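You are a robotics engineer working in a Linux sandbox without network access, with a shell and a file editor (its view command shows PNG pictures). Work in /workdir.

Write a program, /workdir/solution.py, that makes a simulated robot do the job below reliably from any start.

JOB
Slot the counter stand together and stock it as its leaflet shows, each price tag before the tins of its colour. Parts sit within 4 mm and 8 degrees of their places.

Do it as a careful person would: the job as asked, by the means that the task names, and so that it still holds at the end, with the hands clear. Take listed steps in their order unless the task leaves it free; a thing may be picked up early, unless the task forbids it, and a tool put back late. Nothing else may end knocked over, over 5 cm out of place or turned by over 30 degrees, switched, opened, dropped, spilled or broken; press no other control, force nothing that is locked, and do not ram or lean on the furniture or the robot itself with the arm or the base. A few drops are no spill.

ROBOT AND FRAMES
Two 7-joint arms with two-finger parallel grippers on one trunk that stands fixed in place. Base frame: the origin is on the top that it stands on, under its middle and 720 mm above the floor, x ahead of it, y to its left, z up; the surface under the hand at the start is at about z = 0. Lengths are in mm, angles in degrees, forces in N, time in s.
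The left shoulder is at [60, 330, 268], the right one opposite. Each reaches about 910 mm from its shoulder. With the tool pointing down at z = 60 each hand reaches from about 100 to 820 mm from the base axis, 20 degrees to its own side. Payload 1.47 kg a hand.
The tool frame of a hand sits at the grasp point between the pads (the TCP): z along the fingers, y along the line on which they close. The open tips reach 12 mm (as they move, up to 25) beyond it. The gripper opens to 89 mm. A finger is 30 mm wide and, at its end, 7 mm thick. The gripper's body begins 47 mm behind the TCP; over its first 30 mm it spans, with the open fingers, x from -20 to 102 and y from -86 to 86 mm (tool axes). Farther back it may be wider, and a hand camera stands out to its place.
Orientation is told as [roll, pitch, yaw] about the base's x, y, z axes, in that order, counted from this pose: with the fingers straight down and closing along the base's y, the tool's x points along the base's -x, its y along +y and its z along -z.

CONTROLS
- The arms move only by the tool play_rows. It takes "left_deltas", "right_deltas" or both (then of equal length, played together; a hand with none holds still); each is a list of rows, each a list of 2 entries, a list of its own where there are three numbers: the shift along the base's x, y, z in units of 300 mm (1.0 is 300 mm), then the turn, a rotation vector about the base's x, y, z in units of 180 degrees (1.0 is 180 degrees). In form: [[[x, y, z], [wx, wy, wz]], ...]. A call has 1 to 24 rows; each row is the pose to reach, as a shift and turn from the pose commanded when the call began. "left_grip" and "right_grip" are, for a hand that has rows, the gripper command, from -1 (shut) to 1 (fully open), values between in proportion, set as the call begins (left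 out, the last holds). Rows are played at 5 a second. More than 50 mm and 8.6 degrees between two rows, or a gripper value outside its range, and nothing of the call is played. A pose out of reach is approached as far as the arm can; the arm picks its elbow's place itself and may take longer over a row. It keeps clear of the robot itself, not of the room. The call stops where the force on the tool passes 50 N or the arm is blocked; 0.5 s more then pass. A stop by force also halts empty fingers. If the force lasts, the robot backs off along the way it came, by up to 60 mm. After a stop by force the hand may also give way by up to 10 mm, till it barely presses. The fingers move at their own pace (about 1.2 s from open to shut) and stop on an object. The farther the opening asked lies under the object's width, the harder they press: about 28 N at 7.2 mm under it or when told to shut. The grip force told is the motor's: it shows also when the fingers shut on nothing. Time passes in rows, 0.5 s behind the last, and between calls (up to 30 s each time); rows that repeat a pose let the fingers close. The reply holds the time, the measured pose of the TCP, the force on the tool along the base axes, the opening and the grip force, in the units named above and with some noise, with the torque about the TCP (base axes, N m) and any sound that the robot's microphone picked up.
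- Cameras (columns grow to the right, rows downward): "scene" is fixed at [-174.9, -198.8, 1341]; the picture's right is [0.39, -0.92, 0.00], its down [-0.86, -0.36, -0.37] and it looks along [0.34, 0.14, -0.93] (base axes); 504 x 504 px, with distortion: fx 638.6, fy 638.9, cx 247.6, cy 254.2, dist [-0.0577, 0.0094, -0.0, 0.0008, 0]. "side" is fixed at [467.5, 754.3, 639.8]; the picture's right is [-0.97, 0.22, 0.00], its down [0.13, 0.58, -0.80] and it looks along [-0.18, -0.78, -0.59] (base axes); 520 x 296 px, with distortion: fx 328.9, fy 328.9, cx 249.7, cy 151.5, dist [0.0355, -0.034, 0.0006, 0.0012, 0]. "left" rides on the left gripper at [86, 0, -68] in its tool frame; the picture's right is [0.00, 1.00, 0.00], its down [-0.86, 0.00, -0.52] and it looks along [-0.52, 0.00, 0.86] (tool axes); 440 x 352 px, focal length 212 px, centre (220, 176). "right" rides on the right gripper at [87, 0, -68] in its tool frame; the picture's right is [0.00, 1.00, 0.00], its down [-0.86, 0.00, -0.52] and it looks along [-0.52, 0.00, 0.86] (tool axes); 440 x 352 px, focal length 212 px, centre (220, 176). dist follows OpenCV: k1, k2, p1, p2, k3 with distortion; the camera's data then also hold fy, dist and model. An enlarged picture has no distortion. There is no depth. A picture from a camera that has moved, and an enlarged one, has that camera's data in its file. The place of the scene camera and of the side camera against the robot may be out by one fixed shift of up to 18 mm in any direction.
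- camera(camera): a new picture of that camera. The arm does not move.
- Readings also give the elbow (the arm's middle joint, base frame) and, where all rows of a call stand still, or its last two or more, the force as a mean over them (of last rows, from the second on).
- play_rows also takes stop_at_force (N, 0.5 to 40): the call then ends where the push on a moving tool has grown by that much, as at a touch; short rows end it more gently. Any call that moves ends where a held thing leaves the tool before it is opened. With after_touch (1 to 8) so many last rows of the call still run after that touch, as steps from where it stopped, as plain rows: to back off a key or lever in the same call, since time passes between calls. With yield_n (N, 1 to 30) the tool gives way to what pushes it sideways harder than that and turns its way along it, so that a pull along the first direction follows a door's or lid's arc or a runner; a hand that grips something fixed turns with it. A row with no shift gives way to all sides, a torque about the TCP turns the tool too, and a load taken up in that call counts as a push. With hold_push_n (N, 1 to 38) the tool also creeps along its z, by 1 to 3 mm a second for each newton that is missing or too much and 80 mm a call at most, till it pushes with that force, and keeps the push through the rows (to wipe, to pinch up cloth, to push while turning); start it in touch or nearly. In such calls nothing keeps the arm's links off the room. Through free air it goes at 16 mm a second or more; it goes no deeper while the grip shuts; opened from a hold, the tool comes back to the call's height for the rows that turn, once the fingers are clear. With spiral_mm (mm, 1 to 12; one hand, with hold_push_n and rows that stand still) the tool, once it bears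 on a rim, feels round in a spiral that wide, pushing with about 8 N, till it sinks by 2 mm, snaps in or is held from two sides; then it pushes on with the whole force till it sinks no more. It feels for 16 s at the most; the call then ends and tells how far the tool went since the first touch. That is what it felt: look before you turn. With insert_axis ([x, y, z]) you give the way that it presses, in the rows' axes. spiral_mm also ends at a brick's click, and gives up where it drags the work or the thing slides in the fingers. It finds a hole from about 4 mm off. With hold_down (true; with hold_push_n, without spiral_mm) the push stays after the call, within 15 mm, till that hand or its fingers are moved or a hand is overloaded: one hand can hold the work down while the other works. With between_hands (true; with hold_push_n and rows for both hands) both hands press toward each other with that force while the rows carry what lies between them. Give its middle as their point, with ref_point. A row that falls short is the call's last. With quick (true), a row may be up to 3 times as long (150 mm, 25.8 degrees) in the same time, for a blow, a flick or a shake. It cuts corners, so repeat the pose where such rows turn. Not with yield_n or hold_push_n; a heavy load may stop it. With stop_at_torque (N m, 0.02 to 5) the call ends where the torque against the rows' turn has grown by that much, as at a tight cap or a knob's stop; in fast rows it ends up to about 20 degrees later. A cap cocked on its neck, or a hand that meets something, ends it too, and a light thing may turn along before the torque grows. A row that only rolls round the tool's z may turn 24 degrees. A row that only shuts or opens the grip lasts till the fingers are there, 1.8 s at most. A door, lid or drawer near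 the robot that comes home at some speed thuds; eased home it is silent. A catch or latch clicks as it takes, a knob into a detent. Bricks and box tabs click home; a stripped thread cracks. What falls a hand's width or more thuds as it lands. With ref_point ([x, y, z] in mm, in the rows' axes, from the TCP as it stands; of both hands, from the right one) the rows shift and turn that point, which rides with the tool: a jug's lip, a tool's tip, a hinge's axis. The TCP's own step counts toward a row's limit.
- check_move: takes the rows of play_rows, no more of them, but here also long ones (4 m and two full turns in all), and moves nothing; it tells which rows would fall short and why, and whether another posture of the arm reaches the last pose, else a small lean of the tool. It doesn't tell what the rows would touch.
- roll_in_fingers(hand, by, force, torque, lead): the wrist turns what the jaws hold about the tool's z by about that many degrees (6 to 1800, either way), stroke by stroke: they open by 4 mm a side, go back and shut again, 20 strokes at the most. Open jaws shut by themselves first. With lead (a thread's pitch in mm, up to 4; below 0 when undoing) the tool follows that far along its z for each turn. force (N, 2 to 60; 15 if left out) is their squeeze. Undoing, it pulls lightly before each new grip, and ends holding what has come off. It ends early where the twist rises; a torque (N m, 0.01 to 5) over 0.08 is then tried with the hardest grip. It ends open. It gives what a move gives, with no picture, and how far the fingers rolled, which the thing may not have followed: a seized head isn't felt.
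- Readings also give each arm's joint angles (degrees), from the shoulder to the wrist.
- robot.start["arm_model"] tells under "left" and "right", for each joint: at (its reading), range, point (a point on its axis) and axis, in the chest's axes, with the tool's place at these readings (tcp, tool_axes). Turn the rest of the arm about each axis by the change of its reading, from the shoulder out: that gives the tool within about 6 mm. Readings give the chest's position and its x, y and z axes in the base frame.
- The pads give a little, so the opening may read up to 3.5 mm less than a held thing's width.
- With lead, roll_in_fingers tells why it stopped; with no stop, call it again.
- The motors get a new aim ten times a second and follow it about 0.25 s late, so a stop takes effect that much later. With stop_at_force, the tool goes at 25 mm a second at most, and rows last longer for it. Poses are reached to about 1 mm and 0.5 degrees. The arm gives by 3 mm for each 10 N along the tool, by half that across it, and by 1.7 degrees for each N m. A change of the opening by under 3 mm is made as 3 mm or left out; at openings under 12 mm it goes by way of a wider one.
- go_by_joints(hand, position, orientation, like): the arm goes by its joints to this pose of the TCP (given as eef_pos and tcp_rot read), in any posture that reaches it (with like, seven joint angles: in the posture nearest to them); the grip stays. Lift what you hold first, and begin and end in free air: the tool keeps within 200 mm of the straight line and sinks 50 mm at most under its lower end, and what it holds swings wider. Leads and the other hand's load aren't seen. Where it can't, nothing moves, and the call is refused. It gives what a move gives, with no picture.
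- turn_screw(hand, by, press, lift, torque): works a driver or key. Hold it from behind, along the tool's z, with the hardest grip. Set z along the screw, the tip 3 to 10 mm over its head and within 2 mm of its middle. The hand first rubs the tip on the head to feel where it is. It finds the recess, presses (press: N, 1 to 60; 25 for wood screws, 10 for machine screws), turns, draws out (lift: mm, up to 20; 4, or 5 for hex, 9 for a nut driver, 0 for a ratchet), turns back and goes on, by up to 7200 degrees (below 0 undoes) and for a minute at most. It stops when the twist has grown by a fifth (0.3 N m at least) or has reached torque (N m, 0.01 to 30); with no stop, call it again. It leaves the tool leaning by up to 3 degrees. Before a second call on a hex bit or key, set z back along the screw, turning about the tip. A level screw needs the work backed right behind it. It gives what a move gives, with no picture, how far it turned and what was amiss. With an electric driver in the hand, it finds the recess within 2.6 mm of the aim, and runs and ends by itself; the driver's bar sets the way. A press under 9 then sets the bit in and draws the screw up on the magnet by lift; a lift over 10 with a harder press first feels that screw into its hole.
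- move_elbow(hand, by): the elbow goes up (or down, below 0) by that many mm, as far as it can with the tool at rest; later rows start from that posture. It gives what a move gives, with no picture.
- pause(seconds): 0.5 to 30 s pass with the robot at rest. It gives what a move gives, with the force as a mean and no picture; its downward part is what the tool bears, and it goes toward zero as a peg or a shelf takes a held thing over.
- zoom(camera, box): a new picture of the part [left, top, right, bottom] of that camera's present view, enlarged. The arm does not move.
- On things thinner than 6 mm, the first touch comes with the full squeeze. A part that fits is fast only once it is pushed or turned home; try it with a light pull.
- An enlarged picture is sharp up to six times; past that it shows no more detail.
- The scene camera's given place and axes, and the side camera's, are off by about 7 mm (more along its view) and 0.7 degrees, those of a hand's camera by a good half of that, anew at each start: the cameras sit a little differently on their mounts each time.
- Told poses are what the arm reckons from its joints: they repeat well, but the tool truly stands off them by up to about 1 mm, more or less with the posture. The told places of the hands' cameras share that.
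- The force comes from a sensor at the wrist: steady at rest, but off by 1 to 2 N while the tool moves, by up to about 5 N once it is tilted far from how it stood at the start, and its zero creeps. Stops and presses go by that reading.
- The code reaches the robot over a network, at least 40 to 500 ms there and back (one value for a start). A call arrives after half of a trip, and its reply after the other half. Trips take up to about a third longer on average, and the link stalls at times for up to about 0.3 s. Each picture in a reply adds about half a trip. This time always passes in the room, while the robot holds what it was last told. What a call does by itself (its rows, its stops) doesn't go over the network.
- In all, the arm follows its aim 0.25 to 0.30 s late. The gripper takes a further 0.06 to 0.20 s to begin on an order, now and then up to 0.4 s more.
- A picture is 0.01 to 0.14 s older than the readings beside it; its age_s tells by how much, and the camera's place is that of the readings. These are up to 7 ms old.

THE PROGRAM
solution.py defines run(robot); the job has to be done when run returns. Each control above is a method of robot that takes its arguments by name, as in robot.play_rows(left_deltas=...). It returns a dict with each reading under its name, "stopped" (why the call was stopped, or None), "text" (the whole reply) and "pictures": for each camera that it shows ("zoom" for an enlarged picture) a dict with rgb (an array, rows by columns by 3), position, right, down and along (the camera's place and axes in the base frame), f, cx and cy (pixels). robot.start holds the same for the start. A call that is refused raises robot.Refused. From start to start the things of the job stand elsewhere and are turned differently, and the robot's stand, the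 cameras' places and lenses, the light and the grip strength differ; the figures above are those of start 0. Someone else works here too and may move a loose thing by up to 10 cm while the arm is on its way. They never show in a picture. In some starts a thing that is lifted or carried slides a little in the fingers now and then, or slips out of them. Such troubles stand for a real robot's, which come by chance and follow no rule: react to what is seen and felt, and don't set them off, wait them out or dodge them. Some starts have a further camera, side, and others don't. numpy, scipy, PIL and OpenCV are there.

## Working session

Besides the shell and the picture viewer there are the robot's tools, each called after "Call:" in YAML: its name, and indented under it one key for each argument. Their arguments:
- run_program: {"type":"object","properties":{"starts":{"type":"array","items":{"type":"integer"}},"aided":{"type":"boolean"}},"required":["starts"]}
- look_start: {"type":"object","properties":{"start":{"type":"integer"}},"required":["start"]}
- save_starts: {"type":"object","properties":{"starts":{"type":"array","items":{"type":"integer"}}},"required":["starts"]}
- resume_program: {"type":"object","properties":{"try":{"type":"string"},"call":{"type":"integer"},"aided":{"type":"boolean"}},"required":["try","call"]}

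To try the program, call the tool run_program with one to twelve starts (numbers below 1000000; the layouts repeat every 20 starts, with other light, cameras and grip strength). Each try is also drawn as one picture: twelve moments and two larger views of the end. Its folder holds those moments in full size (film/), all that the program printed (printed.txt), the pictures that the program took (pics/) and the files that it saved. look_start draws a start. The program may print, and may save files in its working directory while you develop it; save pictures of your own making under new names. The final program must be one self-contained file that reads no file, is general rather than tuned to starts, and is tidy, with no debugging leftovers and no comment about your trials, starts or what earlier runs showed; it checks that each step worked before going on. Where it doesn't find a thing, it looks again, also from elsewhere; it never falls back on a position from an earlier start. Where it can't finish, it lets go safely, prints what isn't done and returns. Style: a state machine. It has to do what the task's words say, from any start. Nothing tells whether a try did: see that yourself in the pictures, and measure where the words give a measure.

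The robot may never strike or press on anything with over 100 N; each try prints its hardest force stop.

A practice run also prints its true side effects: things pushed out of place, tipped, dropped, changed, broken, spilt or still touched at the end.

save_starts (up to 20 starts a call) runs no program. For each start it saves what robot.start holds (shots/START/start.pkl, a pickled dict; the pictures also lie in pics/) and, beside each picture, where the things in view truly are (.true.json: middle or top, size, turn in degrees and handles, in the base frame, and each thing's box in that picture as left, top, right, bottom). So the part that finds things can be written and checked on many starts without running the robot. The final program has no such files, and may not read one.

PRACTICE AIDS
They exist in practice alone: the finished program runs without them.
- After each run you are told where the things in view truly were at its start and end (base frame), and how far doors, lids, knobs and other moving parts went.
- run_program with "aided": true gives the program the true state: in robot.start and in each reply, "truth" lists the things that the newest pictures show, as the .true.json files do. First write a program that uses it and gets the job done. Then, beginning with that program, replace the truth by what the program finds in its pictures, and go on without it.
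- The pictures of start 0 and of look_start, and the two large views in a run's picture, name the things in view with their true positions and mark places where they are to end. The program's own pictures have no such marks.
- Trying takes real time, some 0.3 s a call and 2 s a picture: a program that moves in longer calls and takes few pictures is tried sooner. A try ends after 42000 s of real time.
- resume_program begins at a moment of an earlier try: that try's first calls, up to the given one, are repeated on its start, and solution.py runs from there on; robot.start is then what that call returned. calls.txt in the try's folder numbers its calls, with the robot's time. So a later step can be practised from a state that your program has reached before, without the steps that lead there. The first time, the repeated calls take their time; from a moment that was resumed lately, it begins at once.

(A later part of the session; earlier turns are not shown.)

```bash
cd /workdir; cat src/80_layout.py
```

```text
# ------------------------------------------------------------------ layout

SLANTS = apply(yaws(np.arange(0, 360, 45)), [(0.7, 0, 1)])[:, 0]  # directions to look down from


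def tilted(circle_part, step, tilts):
    """Turns with each of the tilts about a part's length, at headings over so many degrees."""
    return (yaws(np.arange(0, circle_part, step))[:, None] @ pose_of(turn=np.outer(tilts, X))).reshape(-1, 4, 4)


def levelled(pose):
    """The pose turned the least way, so that one of its axes stands upright."""
    axis = pose[:3, np.abs(pose[2, :3]).argmax()]
    axis = axis * np.sign(axis[2])
    return pose_of(pose[:3, 3], unit(np.cross(axis, Z)) * angle(axis, Z)) @ moved(pose, -pose[:3, 3])


def around(place, reach, height):
    """Points that fill a box on the table round a place."""
    return grid(span(reach, reach), span(reach, reach), (2, height)) + place * [1, 1, 0]


def edge_points(body, most=60):
    return apply(body.pose, body.shape.dots[thinned(len(body.shape.dots), most)])


def resting_play(part):
    """How far a part at rest may well be off from where it was seen, in its own six directions."""
    level = np.sqrt(1 - np.minimum(part.pose[2, :3] ** 2, 1))
    turns = {TIN: (0.5, 0.5, 0), TAG: (3, 1, 3)}.get(part.shape, (1, 0.4, 0.6))
    return np.r_[0.8 + 2.2 * level, turns]


def slid(tool, hold, reach):
    """Poses to which a part may have slid and turned between the pads."""
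    steps = reach * grid(span(1, 0.125), [0], span(1, 0.15), [0], span(1, 0.125), [0])
    return tool @ pose_of(steps[:, :3] + 12 * Z, steps[:, 3:]) @ pose_of(-12 * Z) @ hold


def held_play(hold):
    """The same for a part in the fingers, which can slide and turn between the pads."""
    across = np.minimum(np.abs(hold[1, :3]), 1)
    return np.r_[2 + 3 * np.sqrt(1 - across**2), 0.5 + 2.5 * across]


class Layout:
    """The things of the job, and the ways to find them."""

    AREA = np.array([[110, -560], [560, 560]])
    # The merits of a thing that is gone, that is where it should be, that a search may take, and beyond doubt.
    ABSENT, SURE, FOUND, PLAIN = 0.13, 0.3, 0.37, 0.55
    FOOT_PLAY = np.array([6, 6, 6, 0.6, 0.6, 3])
    CAMERA_PLAY, STATION_PLAY = np.repeat([9, 0.8], 3), np.repeat([0.6, 0.08], 3)

    def __init__(self, cell):
        self.cell = cell
        self.foot, self.leaflet = Body("stand foot", FOOT, "grey"), Body("leaflet", LEAFLET, "paper")
        self.rack, self.tray = Body("board rack", RACK, "wood"), Body("tray", TRAY, "grey")
        self.crates, self.carton = Body("crates", CRATES, "blue"), Body("carton", CARTON)
        self.boards = [Body("header board", CROSS["header"], "brown"),
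                       Body("side board", SIDE, "red"), Body("side board", SIDE, "red"),
                       Body("middle board", CROSS["middle"], "orange"), Body("front board", CROSS["front"], "cream")]
        self.tins = [Body(f"{flavour} tin", TIN, flavour) for flavour in FLAVOURS * 2]
        self.tags = [Body(f"{flavour} tag", TAG, flavour) for flavour in FLAVOURS]
        self.parts = self.boards + self.tins + self.tags
        cell.bodies += [self.foot, self.leaflet, self.rack, self.tray, self.crates, self.carton, *self.parts]
        self.overview, self.flavours, self.last_seen, self.missing = [], None, {}, set()

    def places(self, step, heights=(0,), near=None, reach=0):
        """Places all over the work area, or round one place."""
        low, high = self.AREA if near is None else near[:2] + [[-reach], [reach]]
        return grid(np.arange(low[0], high[0], step), np.arange(low[1], high[1], step), heights)

    def find(self, views, body, places, turns, play, tries=4, sure=SURE):
        """Search for a body; it is left out of the model if it isn't found."""
        body.base = None
        found = search(views, body, self.cell.known(), places, turns, play, tries) > sure
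        if not found:
            body.pose = None
        return found

    def wider_looks(self):
        """The wide views of the work area, again and again, each time with one more from elsewhere."""
        yield self.overview
        for y, side in ((0, 0.5), (-280, 0.3), (280, -0.3), (0, -0.5), (-280, -0.2), (280, 0.2)):
            station = self.cell.look(around(np.array([330, y, 0]), 170, 60), [(-0.3, side, 1)])
            self.overview += self.cell.shoot(station)
            yield self.overview

    def from_two_sides(self, points, towards, grain=0.5):
        """Views of the points from about one of the directions, and from the far side of that."""
        first = self.cell.look(points, towards)
        views = self.cell.shoot(first, points, grain)
        back = 0.6 * unit((points.mean(0) - first.pose[:3, 3]) * [1, 1, 0]) + Z
        return views + self.cell.shoot(self.cell.look(points, apply(yaws([-60, 0, 60]), [back])[:, 0]), points, grain)

    # the foot and the cameras

    def find_anywhere(self, body, headings):
        if not any(self.find(views, body, self.places(10), yaws(headings), np.array([9, 9, 0, 0, 0, 5]), 6,
                             max(0.42 - 0.04 * looks, self.SURE)) for looks, views in enumerate(self.wider_looks())):
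            raise Unseen(f"the {body.name} is not to be seen")

    def take_overview(self):
        for arm in self.cell.arms.values():
            arm.park()
        self.overview = self.cell.shoot(self.cell.station("scene"), grid(*self.AREA.T, [0]))

    def sight_foot(self, station):
        """Close views of the foot, where its corners show in the first, and how much better it fits turned about."""
        foot, start, results = self.foot, self.foot.pose, []
        wide = self.cell.shoot(station, around(foot.place, 260, 40), 3)
        station.camera.balance(wide[0])
        for turn in (0, 180):
            merit = search(wide, foot, self.cell.known(), self.places(7, near=start[:3, 3], reach=100),
                           yaws(heading(start) + turn + span(6, 6)), self.FOOT_PLAY, sunk=40)
            results.append((merit, foot.pose @ pose_of(turn=turn * Z)))
        merit, foot.pose = best_of(results)
        if merit < self.SURE:
            foot.pose = start
            return []
        views = self.cell.shoot(station, foot.corners)
        corners = views[0].pixels(apply(foot.pose, FOOT_BOX))
        foot.pose = pose_of(foot.place * [1, 1, 0], heading(foot.pose) * Z)
        return [(views, corners, results[1][0] - results[0][0])]

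    def walk_round_foot(self):
        """Sightings of the foot by the scene camera, and by each hand's camera from three sides."""
        sightings = self.sight_foot(self.cell.station("scene"))
        if not sightings:
            self.overview = [view for view in self.overview if view.camera.name in HANDS]
        for arm in self.cell.arms.values():
            for towards in ((0, 0.7, 1), (-0.55, 0, 1), (0, -0.7, 1))[::SENSE[arm.hand]]:
                station = self.cell.look(edge_points(self.foot), [towards], [arm])
                sightings += self.sight_foot(station)
                self.overview += self.cell.shoot(station)
                if not sightings:
                    raise Unseen("the stand's foot is lost from sight")
            arm.park()
        return sightings

    def foot_corners(self, views):
        """Where the foot's corners show in the first view, as these views alone have it."""
        foot, start = self.foot, self.foot.pose
        climb(views, foot, [foot], 0.6 * self.FOOT_PLAY)
        fit(views, [foot], [foot], {foot: self.FOOT_PLAY})
        corners, foot.pose = views[0].pixels(apply(foot.pose, FOOT_BOX)), start
        return corners

    def align(self, play, views, corners):
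        """Move the foot and the cameras until its corners show there in the views; returns each view's miss."""
        starts = [thing.pose for thing in play]

        def misses(state):
            for (thing, scale), start, step in zip(play.items(), starts, state.reshape(-1, 6)):
                thing.pose = start @ pose_of(*(scale * step).reshape(2, 3))
            points = apply(self.foot.pose, FOOT_BOX)
            return np.array([(view.pixels(points) - pixels) * view.pixel_size(self.foot.place)
                             for view, pixels in zip(views, corners)])

        best = least_squares(lambda state: np.append(state, misses(state)), np.zeros(6 * len(play)), loss="soft_l1")
        return norm(misses(best.x)).mean(-1)

    def calibrate(self):
        """Look at the foot from several sides, to learn where it is and how each camera sits."""
        foot = self.foot
        sightings, corners, votes = zip(*self.walk_round_foot())
        firsts = [views[0] for views in sightings]
        play = {foot: np.array([20, 20, 0, 0, 0, 5]), **{view.camera: self.CAMERA_PLAY for view in firsts}}
        self.align(play, firsts, corners)
        foot.pose = foot.pose @ pose_of(turn=180 * (sum(votes) > 0) * Z)
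        misses = self.align(play, firsts, [self.foot_corners(views) for views in sightings])
        agreed = [views for views, miss in zip(sightings, misses) if miss < 3]
        if any([views[0].camera.name for views in agreed].count(hand) < 2
               or apart(np.eye(4), self.cell.cameras[hand].pose)[1] > 3 for hand in HANDS):
            raise Unseen("the views of the stand's foot don't agree")
        views = sum(agreed, [])
        fit(views, [foot], [foot], {**play, **{view.station: self.STATION_PLAY for view in views}}, (1.5, 1, 0.7))

    # the surroundings

    def read_leaflet(self):
        """Find the leaflet and read from it the flavours' order, left to right."""
        cell, leaflet = self.cell, self.leaflet
        places = grid(np.arange(380, 620, 7), np.arange(-200, 460, 7), [0])
        poses = (pose_of(places)[:, None] @ yaws(span(16, 8) - 90)).reshape(-1, 4, 4)
        for views in self.wider_looks():
            if read_plan_view(views, leaflet, cell.known(), poses)[1] > 0.3:
                points = apply(leaflet.pose @ SHEET, grid((-100, 210), (0, 200), [1]))
                close = cell.shoot(cell.look(points, [(leaflet.pose @ SHEET)[:3, 2] + Z]), points, 1.2)
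                steps = grid(span(24, 3), span(24, 3), [0], [0], [0], span(12, 4))
                near = leaflet.pose @ pose_of(steps[:, :3], steps[:, 3:])
                self.flavours, score = read_plan_view(close, leaflet, cell.known(), near)
                if score > 0.5:
                    climb(close + views, leaflet, cell.known(), np.array([8, 14, 0, 0, 0, 7]))
                    return
            leaflet.pose = None
        raise Unseen("the leaflet is not to be read")

    def find_crates(self):
        """Place the crates where the views turn blue across their edges."""
        poses = pose_of(grid(np.arange(320, 560, 5), np.arange(-520, -40, 5), [0]), -90 * Z)
        inward, scores = 10 * CRATES.ways[:, [1, 0, 2]], 0
        for view in self.overview:
            blue = cv2.morphologyEx(np.float32(view.likeness("blue") > 0.3), cv2.MORPH_CLOSE, np.ones((15, 15)))
            clear = (1 - blue) * open_pixels(view, self.crates, self.cell.known(), 0)
            scores += (view.read(blue, apply(poses, CRATES.dots + inward))
                       * view.read(clear, apply(poses, CRATES.dots - inward))).mean(-1)
        if scores.max() > 0.3:
            self.crates.pose = self.carton.pose = poses[scores > 0.9 * scores.max()].mean(0)

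    def find_surroundings(self):
        self.read_leaflet()
        self.find_crates()
        self.find_anywhere(self.rack, np.arange(-180, 0, 7.5))
        self.cell.keep_out = [HEAD, LOW_ZONE]

    # loose parts

    def ways_to_rest(self, part, near, reach):
        """How a part may rest, the likeliest first: places, turns, play, and a bonus to its merit."""
        def anywhere(step, heights):
            return self.places(step, heights, near, reach)

        half = part.shape.high
        if part in self.last_seen:
            last = self.last_seen[part]
            yield last[:3, 3] + grid(span(9, 3), span(9, 3), span(4, 4)), moved(last, -last[None, :3, 3]), 3 * ANY_WAY, 0.02
        if part.shape is TIN:
            yield anywhere(6, [half[2] + 2]), yaws([-90]), (5, 5, 2, 0.5, 0.5, 0), 0.08
            yield anywhere(7, [half[1] + 2]), tilted(180, 12, [90]), (5, 2, 5, 2, 7, 0), 0
        elif part.shape is TAG:
            rail = grid(span(100, 3), [RAIL_Y], [RAIL_TOP + TAG_BRIDGE - half[2]])
            yield apply(self.tray.pose, rail), yaws([heading(self.tray.pose)]), (3, 2, 1, 1, 0.3, 1), 0.1
            yield anywhere(5, [half[2] + 2]), tilted(180, 15, [0]), (4, 4, 2, 1, 0.3, 8), 0.04
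            yield anywhere(5, [half[1] + 2]), tilted(180, 15, [90]), (4, 2, 4, 1, 8, 0.3), 0.04
            yield anywhere(5, [half[2]]), tilted(180, 15, (-60, -30, 30, 60)), (4, 4, 4, 15, 6, 10), 0
        else:
            rows = apply(self.rack.pose, grid(span(120, 6), span(100, 3), [RACK_TOP + half[2]]))
            ways = heading(self.rack.pose) + np.array([0, 180] if part.shape is SIDE else [0])
            yield rows, yaws(*(way + span(4, 2) for way in ways)), (5, 2.5, 0.5, 0.3, 0.2, 1), 0.1
            yield anywhere(10, [half[1] + 2]), tilted(360, 8, (-90, 90)), (8, 2, 8, 1, 5, 1), 0
        if part in self.last_seen or part in self.missing:
            for low in (10, 70):
                yield anywhere(12, low + np.arange(0, 60, 12)), ANY_TURN, np.repeat([min(0.3 * norm(half), 9), 10], 3), -0.04

    def find_part(self, views, part, near=None, reach=0):
        """Search for a part round a place, or all over the work area."""
        results, part.base = [(0, None)], None
        for places, turns, play, bonus in self.ways_to_rest(part, near, reach):
            merit = search(views, part, self.cell.known(), places, turns, np.array(play))
            if merit > self.FOUND:
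                results.append((merit + bonus, part.pose))
            if bonus >= 0.08 and merit + bonus > self.PLAIN + 0.2 * (part in self.last_seen):
                break
        part.pose = best_of(results)[1]
        return part.pose is not None

    def find_boards(self):
        views = self.from_two_sides(apply(self.rack.pose, grid((-130, 130), (-100, 100), (8, 130))),
                                    [(-0.15, 0.45, 1), (-0.15, -0.45, 1)])
        for board in self.boards:
            self.find_part(views, board)
        climb(views, self.rack, self.cell.known(), np.array([9, 9, 0, 0, 0, 2]))
        self.reconcile(views, [self.rack, *self.boards])

    def find_goods(self):
        for views in self.wider_looks():
            found = [tin.place for tin in self.tins if self.find_part(views, tin)]
            if len(found) > 2:
                break
        else:
            raise Unseen("the tins are not to be seen")
        middle = np.mean(found, 0) * [1, 1, 0] - 30 * X
        views = self.from_two_sides(middle + grid((-130, 110), (-140, 170), (12, 60)), [(0, 0.4, 1), (0, -0.4, 1)])
        views += [view for view in self.overview if view.camera.name == "scene"]
        for tin in self.tins:
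            if tin.pose is None or not self.confirm(views, tin, np.array([3, 3, 2, 0.3, 0.3, 0])):
                self.find_part(views, tin, middle, 230)
        self.find_tray(views, middle)
        self.reconcile(views, [self.tray, *self.tins])
        for tag in self.tags:
            self.find_part(views, tag, self.tray.place, 230)

    def find_tray(self, views, near):
        """Its rail hardly shows, so the tins tell which way it faces: they stand towards its back."""
        tray, play = self.tray, np.array([8, 8, 0, 0, 0, 4])
        if not self.find(views, tray, self.places(8, near=near, reach=80), yaws(np.arange(-180, 0, 6)), play, 4, 0.2):
            raise Unseen("the tray is not to be seen")
        if sum(apply(inv(tray.pose), tin.place)[1] for tin in self.tins if tin.pose is not None) < 0:
            tray.pose = tray.pose @ pose_of(turn=180 * Z)
            climb(views, tray, self.cell.known(), play / 2)

    def reconcile(self, views, bodies):
        """Fit the bodies and the places of the cameras together, so that the views agree."""
        bodies = [body for body in bodies if body.pose is not None]
        fit(views, bodies, self.cell.known(), {**{view.station: 2 * self.STATION_PLAY for view in views},
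                                               **{body: resting_play(body) for body in bodies}}, (3, 2, 1.5, 1))

    def lose(self, part):
        """Take a part out of the model, and remember where to look for it."""
        self.last_seen[part], self.cell.keep_out = part.pose, [HEAD, LOW_ZONE]
        part.base = None
        part.pose = None

    def confirm(self, views, part, play):
        """Fit a part to the views; it counts as lost if they don't show it about where it should be."""
        start = part.pose
        if climb(views, part, self.cell.known(), play) > self.SURE:
            if part.shape is TIN and part in self.last_seen and upside_down(views, part, self.cell.known()):
                part.pose = part.pose @ pose_of(turn=180 * X)
            return True
        part.pose = start
        self.lose(part)
        return False

    def audit(self, views):
        """Lose each loose part that the views should show but don't; True if all are there."""
        bodies, loose = self.cell.known(), self.cell.obstacles()
        missing = [part for part in self.parts
                   if part in loose and part.base is None and share_in_sight(views, part, bodies) > 0.2
                   and evidence(views, part, bodies, part.pose[None], 2).prod() < self.ABSENT**2]
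        for part in missing:
            self.lose(part)
        return not missing

    def follow(self, views, body):
        """Search round its place for a thing that holds parts, in case it has been moved."""
        bodies = self.cell.known()
        merit, start = climb(views, body, bodies, np.array([3, 3, 0, 0, 0, 1])), body.pose
        if search(views, body, bodies, self.places(6, near=body.place, reach=115),
                  yaws(heading(start) + span(40, 5)), np.array([5, 5, 0, 0, 0, 3])) < max(merit + 0.08, 0.25):
            body.pose = start

    def look_round(self, part):
        """Look closely where a part was last seen, for it and for all that has been moved; True if it is found."""
        holder = self.rack if part in self.boards else self.tray
        near = self.last_seen.get(part, holder.pose)[:3, 3]
        views = self.from_two_sides(around(near, 150, 70), CHANCE.permutation(SLANTS)[:3] + 0.4 * Z)
        self.audit(views)
        for body in (self.foot, self.rack, self.tray):
            if share_in_sight(views, body, self.cell.known()) > 0.4:
                self.follow(views, body)
        for lost in self.parts:
            if lost is part or lost.own_pose is None and lost not in self.missing:
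                self.find_part(views, lost, near, 220)
                if lost.pose is not None and norm((lost.place - near)[:2]) > 130 and not self.stands_ready(lost):
                    self.lose(lost)
        return part.pose is not None

    def seek(self, part):
        """Look for a lost part where it was last seen, and then all over the work area."""
        for arm in self.cell.arms.values():
            arm.rise()
        last = self.last_seen.get(part)
        if self.look_round(part) or self.last_seen.get(part) is not last and self.look_round(part):
            return
        self.missing.add(part)
        self.take_overview()
        for views in self.wider_looks():
            if self.find_part(views, part):
                self.lose(part)
                if self.look_round(part):
                    self.missing.remove(part)
                    break
        self.overview = []

    def study(self, part):
        """Look closely at the ends of a part that lies about, to learn just how it lies and which way up."""
        cell, views, half = self.cell, [], part.shape.high
        length = np.eye(3)[half.argmax()]
        for end in (-length, length):
            face = apply(part.pose, (half.max() + 1) * end + 0.7 * grid(*[span(1, 1)] * 3) * half * (1 - length))
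            views += cell.shoot(cell.look(face, [0.7 * part.pose[:3, :3] @ end + Z]),
                                apply(part.pose, part.shape.corners + 6 * unit(part.shape.corners)))
        results, stations = [], {view.station: self.STATION_PLAY for view in views}
        for level, turn in itertools.product((False, True), [0] if part.shape in (TIN, SIDE) else (0, 180)):
            part.pose = best_of(results or [(0, part.pose)])[1] @ pose_of(turn=turn * X)
            if level:
                part.pose = levelled(part.pose)
            turns = 0.3 + 4 * np.abs(part.pose[2, :3]) if level else (8, 4, 4)
            climb(views, part, cell.known(), np.r_[4, 4, 5, turns])
            fit(views, [part], cell.known(), {part: np.r_[3, 3, 3, turns], **stations})
            merit = evidence(views, part, cell.known(), part.pose[None], 0.3).mean()
            results.append((merit + (0.03 * part.pose[2, 2] + 0.04 * level) * (part.shape is TAG), part.pose))
        part.pose = best_of(results)[1]
        return self.confirm(views, part, 0.3 * ANY_WAY)

    def squared(self, part):
        """The part's pose without the slight tilt that its measurement may have."""
        level = levelled(part.pose)
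        return level if apart(level, part.pose)[1] < 4.5 else part.pose

    def stands_ready(self, part):
        """Whether a part stands upright; a tag has to be on the tray's rail as well."""
        pose = inv(self.tray.pose) @ part.pose
        return pose[2, 2] > 0.97 and (part.shape is not TAG or abs(pose[1, 3] - RAIL_Y) < 4 and pose[2, 3] > 21)

    def loose(self, name):
        return [part for part in self.cell.known() if part.name == name and part.base is None]

    def update(self, name):
        """Find what is lost, and make sure of the next part if it lies about."""
        for part in 2 * self.parts:
            if part.own_pose is None and (part.name == name or part not in self.missing):
                self.seek(part)
        if not self.loose(name):
            raise Unseen(f"the {name} is not to be seen")
        self.cell.keep_out = [HEAD]
        for part in self.loose(name):
            if not self.stands_ready(part) and not self.study(part):
                raise Unseen(f"the {name} is not where it was")

    # the stand

    def built(self):
        return [self.foot] + [part for part in self.parts if part.base is self.foot]

    def register(self, views):
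        """Shift the stand to where the first view has it, and the other views to agree with that."""
        bodies, shifts = self.cell.known(), grid(span(8, 1), span(8, 1), [0])
        for station, some in itertools.groupby(views, lambda view: view.station):
            scores = sum(len(view.outline(body, bodies)[0]) * body.shape.step
                         * evidence([view], body, bodies, moved(body.pose, shifts), 1)[0]
                         for view, body in itertools.product(some, self.built()))
            shift = shifts[((scores + 100) * (1 - 0.015 * norm(shifts))).argmax()]
            if station is views[0].station:
                self.foot.pose = moved(self.foot.pose, shift)
            else:
                station.pose = moved(station.pose, -shift)

    def stand_shows(self, views):
        """Fit the stand to the views; True if they show it about where it should be."""
        foot, bodies = self.foot, self.cell.known()
        self.register(views)
        fit(views, self.built(), bodies, {foot: np.array([3, 3, 0.5, 0, 0, 0.6])}, (2.5, 1.5))
        merits = [merit_of(views, body, bodies) for body in self.built() if share_in_sight(views, body, bodies) > 0.1]
        return bool(merits) and max(np.median(merits), merits[0] - 0.1) > self.SURE

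    def follow_foot(self, views):
        """Make sure where the stand is; it may have been moved."""
        foot = self.foot
        foot.pose = start = pose_of(foot.place * [1, 1, 0], heading(foot.pose) * Z)
        if not self.stand_shows(views):
            self.follow(views, foot)
            if not self.stand_shows(views):
                foot.pose = start
                raise Unseen("the stand is not where it was")

    def look_at_stand(self, aside):
        """Views of all that is built, from the front, or so much aside of it, and from behind."""
        self.follow_foot(self.cell.shoot(self.cell.look(around(self.foot.place, 190, 60), [Z])))
        points = np.vstack([edge_points(body, 16) for body in self.built()])
        return self.anchored(self.from_two_sides(points, [self.foot.pose[:3, :3] @ (aside, -0.7, 1)]))

    def frames(self, views):
        """The play of the stand and of the views, in the frame of the first view."""
        stations = {view.station: 3 * self.STATION_PLAY for view in views if view.station is not views[0].station}
        return {self.foot: np.array([3, 3, 1, 0.1, 0.1, 0.6]), **stations}

    def anchored(self, views):
        """The views, after they and the stand have been brought to agree."""
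        self.register(views)
        fit(views, self.built(), self.cell.known(), self.frames(views), (2.5, 1.5, 1))
        return views

    def gauge(self, views, part, play, poses=()):
        """Measure a part against the stand in anchored views; returns the part's merit."""
        bodies = self.cell.known()
        results = [(climb(views, part, bodies, scope) + bonus, part.pose)
                   for scope, bonus in ((play / 4, 0.02), (play, 0), (play + 3, -0.03))]
        if len(poses):
            scan(views, part, bodies, poses, 1.5)
            results.append((climb(views, part, bodies, play / 2) - 0.02, part.pose))
        part.pose = best_of(results)[1]
        fit(views, [*self.built(), part], bodies, {**self.frames(views), part: play / 2}, (1.5, 1, 0.7))
        return merit_of(views, part, bodies)
```

```bash
cd /workdir; cat src/40_vision.py
```

```text
# ------------------------------------------------------------------ vision

# Under white light: log(red / green) and log(blue / green), the share of both that is
# left in glare, and the greatest brightness against the table's.
COLOURS = {"strawberry": (0.95, -0.17, 0.3, 2), "pandan": (-1.2, -0.03, 0.17, 2), "vanilla": (0.12, -0.38, 0.6, 2),
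           "red": (1.4, -0.2, 0.3, 1), "brown": (0.45, -0.25, 0.6, 0.6), "orange": (0.62, -1.0, 0.65, 2),
           "cream": (0.12, -0.34, 0.65, 2), "wood": (0.27, -0.6, 0.65, 1.2), "grey": (0, 0, 0.65, 0.55),
           "blue": (-0.2, 1.1, 0.5, 1), "paper": (0.02, -0.1, 0.65, 2)}
ANY_WAY = np.ones(6)
ANY_TURN = pose_of(turn=Rotation.random(600, 0).as_rotvec(degrees=True))


def told_pose(picture):
    return frame(picture["position"], picture["down"], picture["along"])


class Camera:
    """A camera; `pose` is how it truly sits against its told place."""

    def __init__(self, name, picture):
        self.name, self.pose, self.cast = name, np.eye(4), np.zeros(2)
        self.whole = View(Station(self, told_pose(picture)), picture)
        self.balance(self.whole)

    def balance(self, view):
        """Learn the colour cast from the bright, pale parts of a wide view."""
        pale = (view.brightness > 0.6) & (norm(view.chroma) < 0.4)
        if pale.any():
            self.cast = np.median(view.chroma[pale], axis=0)


class Station:
    """Where a camera stood for one or more views, and what parts of the robot were in the way."""

    def __init__(self, camera, pose, screens=()):
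        self.camera, self.pose, self.screens = camera, pose, list(screens)


class View:
    """A picture, and how things in the model show in it."""

    def __init__(self, station, picture):
        self.station, self.camera = station, station.camera
        self.focal, self.centre = picture["f"], np.array([picture["cx"], picture["cy"]]) - 0.5
        self.rgb = cv2.GaussianBlur(np.asarray(picture["rgb"], np.float32), (0, 0), 0.7)
        self.size = np.array(self.rgb.shape[1::-1])
        self.maps, self.edge_maps = {}, {}

    @property
    def eye(self):
        return self.station.pose @ self.camera.pose

    def pixels(self, points):
        local = apply(inv(self.eye), points.reshape(-1, 3)).reshape(points.shape)
        return self.centre + local[..., :2] * (self.focal / np.maximum(local[..., 2:], 1))

    def rays(self, pixels):
        """Directions through the pixels, in the camera's axes."""
        return np.column_stack([(pixels - self.centre) / self.focal, np.ones(len(pixels))])

    def pixel_size(self, points):
        return np.maximum(apply(inv(self.eye), points)[..., 2], 20) / self.focal

    def read(self, image, points):
        """The image's values where the points show; zero outside it."""
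        back = inv(self.eye)
        across, down, depth = back[:3, :3] @ points.reshape(-1, 3).T + back[:3, 3:]
        scale = self.focal / np.maximum(depth, 1)
        column, row = across * scale + self.centre[0] + 0.5, down * scale + self.centre[1] + 0.5
        inside = np.flatnonzero((column > 0) & (column < self.size[0]) & (row > 0) & (row < self.size[1]))
        values = np.zeros(depth.shape + image.shape[2:], np.float32)
        values[inside] = image[row[inside].astype(int), column[inside].astype(int)]
        return values.reshape(points.shape[:-1] + image.shape[2:])

    def sees(self, points, bodies, own=None):
        pixels = self.pixels(points)
        seen = ((pixels > 3) & (pixels < self.size - 4)).all(-1)
        for body in [*bodies, *self.station.screens]:
            if seen.any():
                seen[seen] = ~body.hides(self.eye[:3, 3], points[seen], -0.3 if body is own else 1.2)
        return seen

    # colours

    @cached_property
    def chroma(self):
        logs = np.log(self.rgb + 6)
        return logs[..., ::2] - logs[..., 1:2]

    @cached_property
    def brightness(self):
        return self.rgb.max(-1) / max(np.percentile(self.rgb[::4, ::4].max(-1), 90), 1)

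    def likeness(self, colour):
        """For each pixel, from 0 to 1, how well it has that colour, in light or in shade."""
        if colour not in self.maps:
            *tint, palest, brightest = COLOURS[colour]
            chroma = self.chroma - self.camera.cast
            depth = np.clip(chroma @ tint / max(np.dot(tint, tint), 1e-6), palest, 2.2)
            off = norm(chroma - depth[..., None] * tint) / (0.07 + 0.17 * depth * max(norm(tint), 0.3))
            self.maps[colour] = np.float32((self.brightness < brightest) / (1 + off**4))
        return self.maps[colour]

    def beside(self, colour):
        """For each pixel, how much an edge there speaks for a thing of that colour."""
        if ("beside", colour) not in self.maps:
            near = cv2.dilate(cv2.blur(self.likeness(colour), (3, 3)), np.ones((7, 7)))
            self.maps["beside", colour] = np.minimum(0.3 + near, 1)
        return self.maps["beside", colour]

    # edges

    @cached_property
    def slopes(self):
        """The squared colour gradient, with its direction as a doubled angle, against the grain."""
        across, down = cv2.Sobel(self.rgb, -1, 1, 0) / 8, cv2.Sobel(self.rgb, -1, 0, 1) / 8
        slopes = np.dstack([(across**2 - down**2).sum(-1), 2 * (across * down).sum(-1)])
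        return slopes / np.float32(np.clip(8 * np.percentile(norm(slopes[::3, ::3]), 35), 0.8, 12))

    @cached_property
    def crests(self):
        power = norm(self.slopes)
        return self.slopes * ((power / (cv2.dilate(power, np.ones((3, 3))) + 1e-6)) ** 3 / (power + 2))[..., None]

    def edge_map(self, colour, blur):
        """Thin edges by that colour, with their directions, spread over about `blur` pixels."""
        blur = 1.5 ** max(round(np.log(blur) / np.log(1.5)), 0)
        if (colour, blur) not in self.edge_maps:
            self.edge_maps = {key: edges for key, edges in self.edge_maps.items() if key[0] == colour}
            spread = cv2.GaussianBlur(self.crests * self.beside(colour)[..., None], (0, 0), blur) * np.float32(1.8 * blur)
            self.edge_maps[colour, blur] = np.float16(spread / np.maximum(norm(spread), 1)[..., None])
        return self.edge_maps[colour, blur]

    def outline(self, body, bodies):
        """The body's edge points in sight, their directions (camera axes) and normals in the picture."""
        into_view = inv(self.eye) @ body.pose
        dots, ways = body.shape.edges(inv(into_view)[:3, 3])
        ways = ways @ into_view[:3, :3].T
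        planes = np.cross(unit(apply(into_view, dots)), ways)
        kept = (norm(planes) > 0.2) & self.sees(apply(body.pose, dots), bodies, body)
        return dots[kept], ways[kept], unit(planes[kept, :2])

    def match(self, body, bodies, reach):
        """Edge points of the body, the sight plane of the picture's edge by each, and where there is one."""
        dots, ways, normals = self.outline(body, bodies)
        if not len(dots):
            return dots, ways, np.zeros(0, bool)
        points = apply(body.pose, dots)
        pixels, reach = self.pixels(points), np.clip(reach / self.pixel_size(points), 1.5, 40)[:, None]
        steps = span(np.ceil(reach.max()) + 1, 1)
        spots = np.float32(pixels[:, None] + steps[:, None] * normals[:, None])
        slopes = cv2.remap(self.slopes, spots, None, cv2.INTER_CUBIC)
        strength = np.sqrt(np.maximum(2 * (slopes * doubled(normals)[:, None]).sum(-1) - norm(slopes), 0))
        before, at, after = strength[:, :-2], strength[:, 1:-1], strength[:, 2:]
        offsets = steps[1:-1] + 0.5 * (after - before) / np.maximum(2 * at - before - after, 1e-6)
        merit = ((at >= before) & (at > after) & (at > 1) & (np.abs(offsets) < reach)) * at / (at + 2)
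        merit *= cv2.remap(self.beside(body.colour), spots[:, 1:-1], None, cv2.INTER_LINEAR)
        merit /= 1 + 2 * (offsets / reach) ** 2
        offset = np.take_along_axis(offsets, merit.argmax(-1)[:, None], -1)
        return dots, unit(np.cross(self.rays(pixels + offset * normals), ways)), merit.max(-1) > 0


def doubled(normals):
    return np.stack([normals[..., 0] ** 2 - normals[..., 1] ** 2, 2 * normals[..., 0] * normals[..., 1]], -1)


def thinned(count, most):
    """Indices of at most so many of `count` items, evenly spread."""
    return np.linspace(0, count - 1, min(count, most)).astype(int)


def best_of(results):
    """The (merit, pose) with the highest merit."""
    return max(results, key=lambda result: result[0])


def leverage(pose, points, normals):
    """How far a shift or turn of the pose, in its own axes, moves the points along the normals."""
    moments = np.radians(np.cross(points - pose[:3, 3], normals))
    return np.hstack([normals @ pose[:3, :3], moments @ pose[:3, :3]])


def fit(views, shown, bodies, play, reaches=(2.5, 1.5, 1, 0.7)):
    """Move things until the edges of the `shown` bodies lie on those in the views.

    `play` gives, for each body, view or camera that may move, how far it may well
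    be off in each of its own six directions. Returns the same for what doubt is left.
    """
    things = list(play)
    starts, scale = [thing.pose for thing in things], np.concatenate([play[thing] for thing in things])
    state = np.zeros(len(scale))
    for reach in reaches:
        matches = [(view, body, *view.match(body, bodies, reach)) for view in views for body in shown]
        for _ in range(4):
            stiffness, pull = np.eye(len(state)), -state
            for view, body, dots, planes, found in matches:
                points, normals = apply(body.pose, dots[found]), planes[found] @ view.eye[:3, :3].T
                misses, grain = ((points - view.eye[:3, 3]) * normals).sum(-1), view.pixel_size(points)
                rows = np.zeros((len(points), len(things), 6))
                for index, thing in enumerate(things):
                    if thing in (body, body.base):
                        rows[:, index] = leverage(thing.pose, points, normals)
                    elif thing in (view.station, view.camera):
                        rows[:, index] = -leverage(view.eye, points, normals)
                rows = rows.reshape(len(points), len(state)) * scale
                weights = (1 + (misses / np.maximum(0.6 * reach, grain)) ** 2) ** -2 / (0.5 + 2 * grain**2)
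                stiffness, pull = stiffness + rows.T * weights @ rows, pull - rows.T @ (weights * misses)
            state = state + np.linalg.solve(stiffness, pull)
            for thing, start, step in zip(things, starts, (state * scale).reshape(-1, 6)):
                thing.pose = start @ pose_of(step[:3], step[3:])
    return dict(zip(things, (np.sqrt(np.diag(inv(stiffness))) * scale).reshape(-1, 6)))


def evidence(views, body, bodies, poses, blur):
    """How well the edges, and how well the colour, bear out each of the poses near the body's own."""
    total, weight = np.zeros((2, len(poses))), 0.1
    for view in views:
        dots, _, normals = view.outline(body, bodies)
        skin = body.shape.skin[view.sees(apply(body.pose, body.shape.skin), bodies, body)]
        if len(dots) and len(skin):
            some, share = thinned(len(dots), 200), min(4 * len(dots) / len(body.shape.dots), 1)
            edges = view.edge_map(body.colour, blur / view.pixel_size(body.place))
            edges = view.read(edges, apply(poses, dots[some]))
            colour = view.read(view.likeness(body.colour), apply(poses, skin[thinned(len(skin), 80)]))
            total += share * np.array([(edges * doubled(normals[some])).sum(-1).mean(-1), colour.mean(-1)])
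            weight += share
    return total / weight


def merit_of(views, body, bodies):
    """From 0 to 1, how plainly the views show the body where the model has it."""
    return np.sqrt(max(evidence(views, body, bodies, body.pose[None], 0.6).prod(), 0))


def upside_down(views, tin, bodies):
    """Whether the model has the tin's coloured lid where the views show its bare bottom."""
    votes = 0
    for view, end in itertools.product(views, (-1, 1)):
        points = apply(tin.pose, circle(0, 0, end * TIN_HEIGHT / 2, TIN_RADIUS / 2))
        if angle(view.eye[:3, 3] - points[0], end * tin.pose[:3, 2]) < 75:
            votes += end * (view.read(view.likeness(tin.colour), points[view.sees(points, bodies, tin)]) - 0.2).sum()
    return votes < -2


def share_in_sight(views, body, bodies):
    return sum(len(view.outline(body, bodies)[0]) for view in views) / len(body.shape.dots)


def scan(views, body, bodies, poses, blur):
    """Put the body in the one of the poses that best suits the views."""
    body.pose = poses[evidence(views, body, bodies, poses, blur).mean(0).argmax()]


def shunt(views, board, bodies, play):
    """Shift a board along its length if its ends and slots show there; its long edges fit anywhere."""
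    start, shifts = board.pose, span(48, 1)
    edges = evidence(views, board, bodies, start @ pose_of(np.outer(shifts, X)), 0.7)[0]
    peaks = edges[4:-4] - np.maximum(edges[:-8], edges[8:])
    shift = shifts[4 + peaks.argmax()]
    if peaks.max() > 0.012 and abs(shift) > 1.5:
        before = merit_of(views, board, bodies)
        board.pose = start @ pose_of(shift * X)
        fit(views, [board], bodies, {board: play / 2}, (2, 1))
        if merit_of(views, board, bodies) < before + 0.01:
            board.pose = start


def climb(views, body, bodies, play, rounds=6):
    """Move the body, within about its play, to where it best suits the views; returns its merit there."""
    chance, size = np.random.default_rng(0), norm(body.shape.high - body.shape.low) / 2
    start, state = body.pose, np.zeros(6)
    for turn in range(rounds):
        states = state + chance.normal(size=(300, 6)) * np.linspace(0, 1, 300)[:, None] ** 0.6 * 0.62**turn
        poses = start @ pose_of(*np.split(states * play, 2, axis=1))
        blur = max(0.3 * 0.62**turn * max(*play[:3], size * np.radians(max(play[3:]))), 0.5)
        best = (evidence(views, body, bodies, poses, blur).mean(0) - 0.002 * (states**2) @ (play > 0)).argmax()
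        body.pose, state = poses[best], states[best]
    fit(views, [body], bodies, {body: play / 2}, (2, 1))
    if body.shape in CROSS.values():
        shunt(views, body, bodies, play)
    return merit_of(views, body, bodies)


def open_pixels(view, body, bodies, height):
    """1 for each pixel where the body could show at that height, and not be taken for a like one."""
    others = [other for other in bodies if other is not body]
    alike = [other for other in others if other.colour and (other.shape is not RACK or body.shape in (TIN, TAG))
             and norm(np.subtract(COLOURS[other.colour], COLOURS[body.colour])[:2]) < 0.5
             and (other.colour == "grey") == (body.colour == "grey")]
    columns, rows = (np.arange(1.5, size, 4) for size in view.size)
    eye, rays = view.eye[:3, 3], view.rays(grid(rows, columns)[:, ::-1]) @ view.eye[:3, :3].T
    rays *= (height - eye[2]) / np.minimum(rays[:, 2:], -0.1)
    free = view.sees(eye + rays, others)
    for other in alike:
        free &= ~other.hides(eye, eye + 2 * rays, 2)
    return cv2.resize(np.float32(free).reshape(len(rows), -1), tuple(view.size), interpolation=cv2.INTER_NEAREST)


def search(views, body, bodies, places, turns, play, tries=4, sunk=5):
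    """Put the body where it best suits the views, from among the places and turns; returns its merit.

    It may seem to be `sunk` so far into the table or into other things.
    """
    shape, chance, others = body.shape, np.random.default_rng(0), [other for other in bodies if other is not body]
    marks, some = shape.skin[thinned(len(shape.skin), 40)], thinned(len(shape.dots), 90)
    masks = [open_pixels(view, body, bodies, places[:, 2].mean() + 2) for view in views]
    maps = [np.dstack([mask * view.likeness(body.colour), mask]) for view, mask in zip(views, masks)]

    def coloured(points):
        hits, counts = sum(view.read(image, points).mean(-2) for view, image in zip(views, maps)).T
        return hits / (counts + 0.5)

    def buried(poses):
        points = apply(poses, marks)
        return (np.min([points[..., 2], *(other.distance(points, 0) for other in others)], 0) < -sunk).mean(-1)

    def rated(poses):
        dots, ends = apply(poses, shape.dots[some]), apply(poses, shape.dots[some] + shape.ways[some])
        hits = counts = 0
        for view, mask in zip(views, masks):
            edges = view.edge_map(body.colour, 0.35 * max(play[:3]) / view.pixel_size(dots[0, 0])) * mask[..., None]
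            hits -= (view.read(edges, dots) * doubled(unit(view.pixels(ends) - view.pixels(dots)))).sum(-1).mean(-1)
            counts += view.read(mask, dots).mean(-1)
        return coloured(apply(poses, marks)) + 1.5 * hits / (counts + 0.5) - 3 * buried(poses)

    cloud = chance.permutation(apply(turns, marks).reshape(-1, 3))[:32]
    places = places[np.argsort(-coloured(places[:, None] + 0.8 * cloud))[:max(16000 // len(turns), 100)]]
    poses = (pose_of(places)[:, None] @ turns).reshape(-1, 4, 4)
    poses = poses[np.argsort(-coloured(apply(poses, marks)))[:5000]]
    scores, results = rated(poses), []
    for turn, count in enumerate((300, 200, 150, 100, 60, 40, 30, 20) if turns is ANY_TURN else ()):
        steps = chance.normal(size=(count, 3000 // count, 6)) * play * 0.85**turn
        steps[:, 0] = 0
        poses = poses[np.argsort(-scores)[:count], None] @ pose_of(steps[..., :3], steps[..., 3:])
        scores = rated(poses.reshape(-1, 4, 4)).reshape(count, -1)
        poses, scores = poses[range(count), scores.argmax(-1)], scores.max(-1)
    spots, sidesteps = apply(poses, marks), pose_of(play[:3] * grid(span(4, 0.4), span(3, 0.4), [0]))
    for last in [False] * tries + [True]:
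        body.pose = best_of(results)[1] if last else poses[scores.argmax()]
        if last:
            scan(views, body, [*others, body], body.pose @ sidesteps, 0.3 * play[1])
        scores[norm(spots - spots[scores.argmax()]).mean(-1) < 2 * max(play[:3])] = -1
        merit = climb(views, body, [*others, body], play) - 2 * buried(body.pose)
        taken = any(other.colour == body.colour and other.distance(body.place[None])[0] < 3 for other in others)
        results.append((0 if taken else merit, body.pose))
    merit, body.pose = best_of(results)
    return merit


def read_plan_view(views, leaflet, bodies, poses):
    """Put the leaflet where its picture from above shows best; returns the flavours' order and a score."""
    def spots(xs, ys):
        return apply(poses @ PLAN_VIEW, PLAN_SCALE * grid(xs, ys, [0]))

    discs, dark = spots((-RING_X, 0, RING_X), (-RING_Y, RING_Y)), spots((-93, -31, 31, 93), (-78, -48, 18, 48, 80))
    tints, darkness, weight = 0, 0, 0.3
    for view in views:
        seen = view.read(open_pixels(view, leaflet, bodies, 45), discs).min(-1)
        likeness = np.dstack([cv2.blur(view.likeness(flavour), (3, 3)) for flavour in FLAVOURS])
        tints = tints + seen[:, None, None] * view.read(likeness, discs)
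        darkness = darkness + seen * (view.read(view.brightness, dark) < 0.5).mean(-1)
        weight = weight + seen
    columns = (tints / weight[:, None, None]).reshape(-1, 3, 2, 3).min(2)
    orders = list(itertools.permutations(range(3)))
    scores = np.array([(columns[:, range(3), order].prod(-1) * darkness / weight) ** 0.25 for order in orders])
    order, best = np.unravel_index(scores.argmax(), scores.shape)
    leaflet.pose = poses[best]
    return [FLAVOURS[index] for index in orders[order]], scores.max()
```

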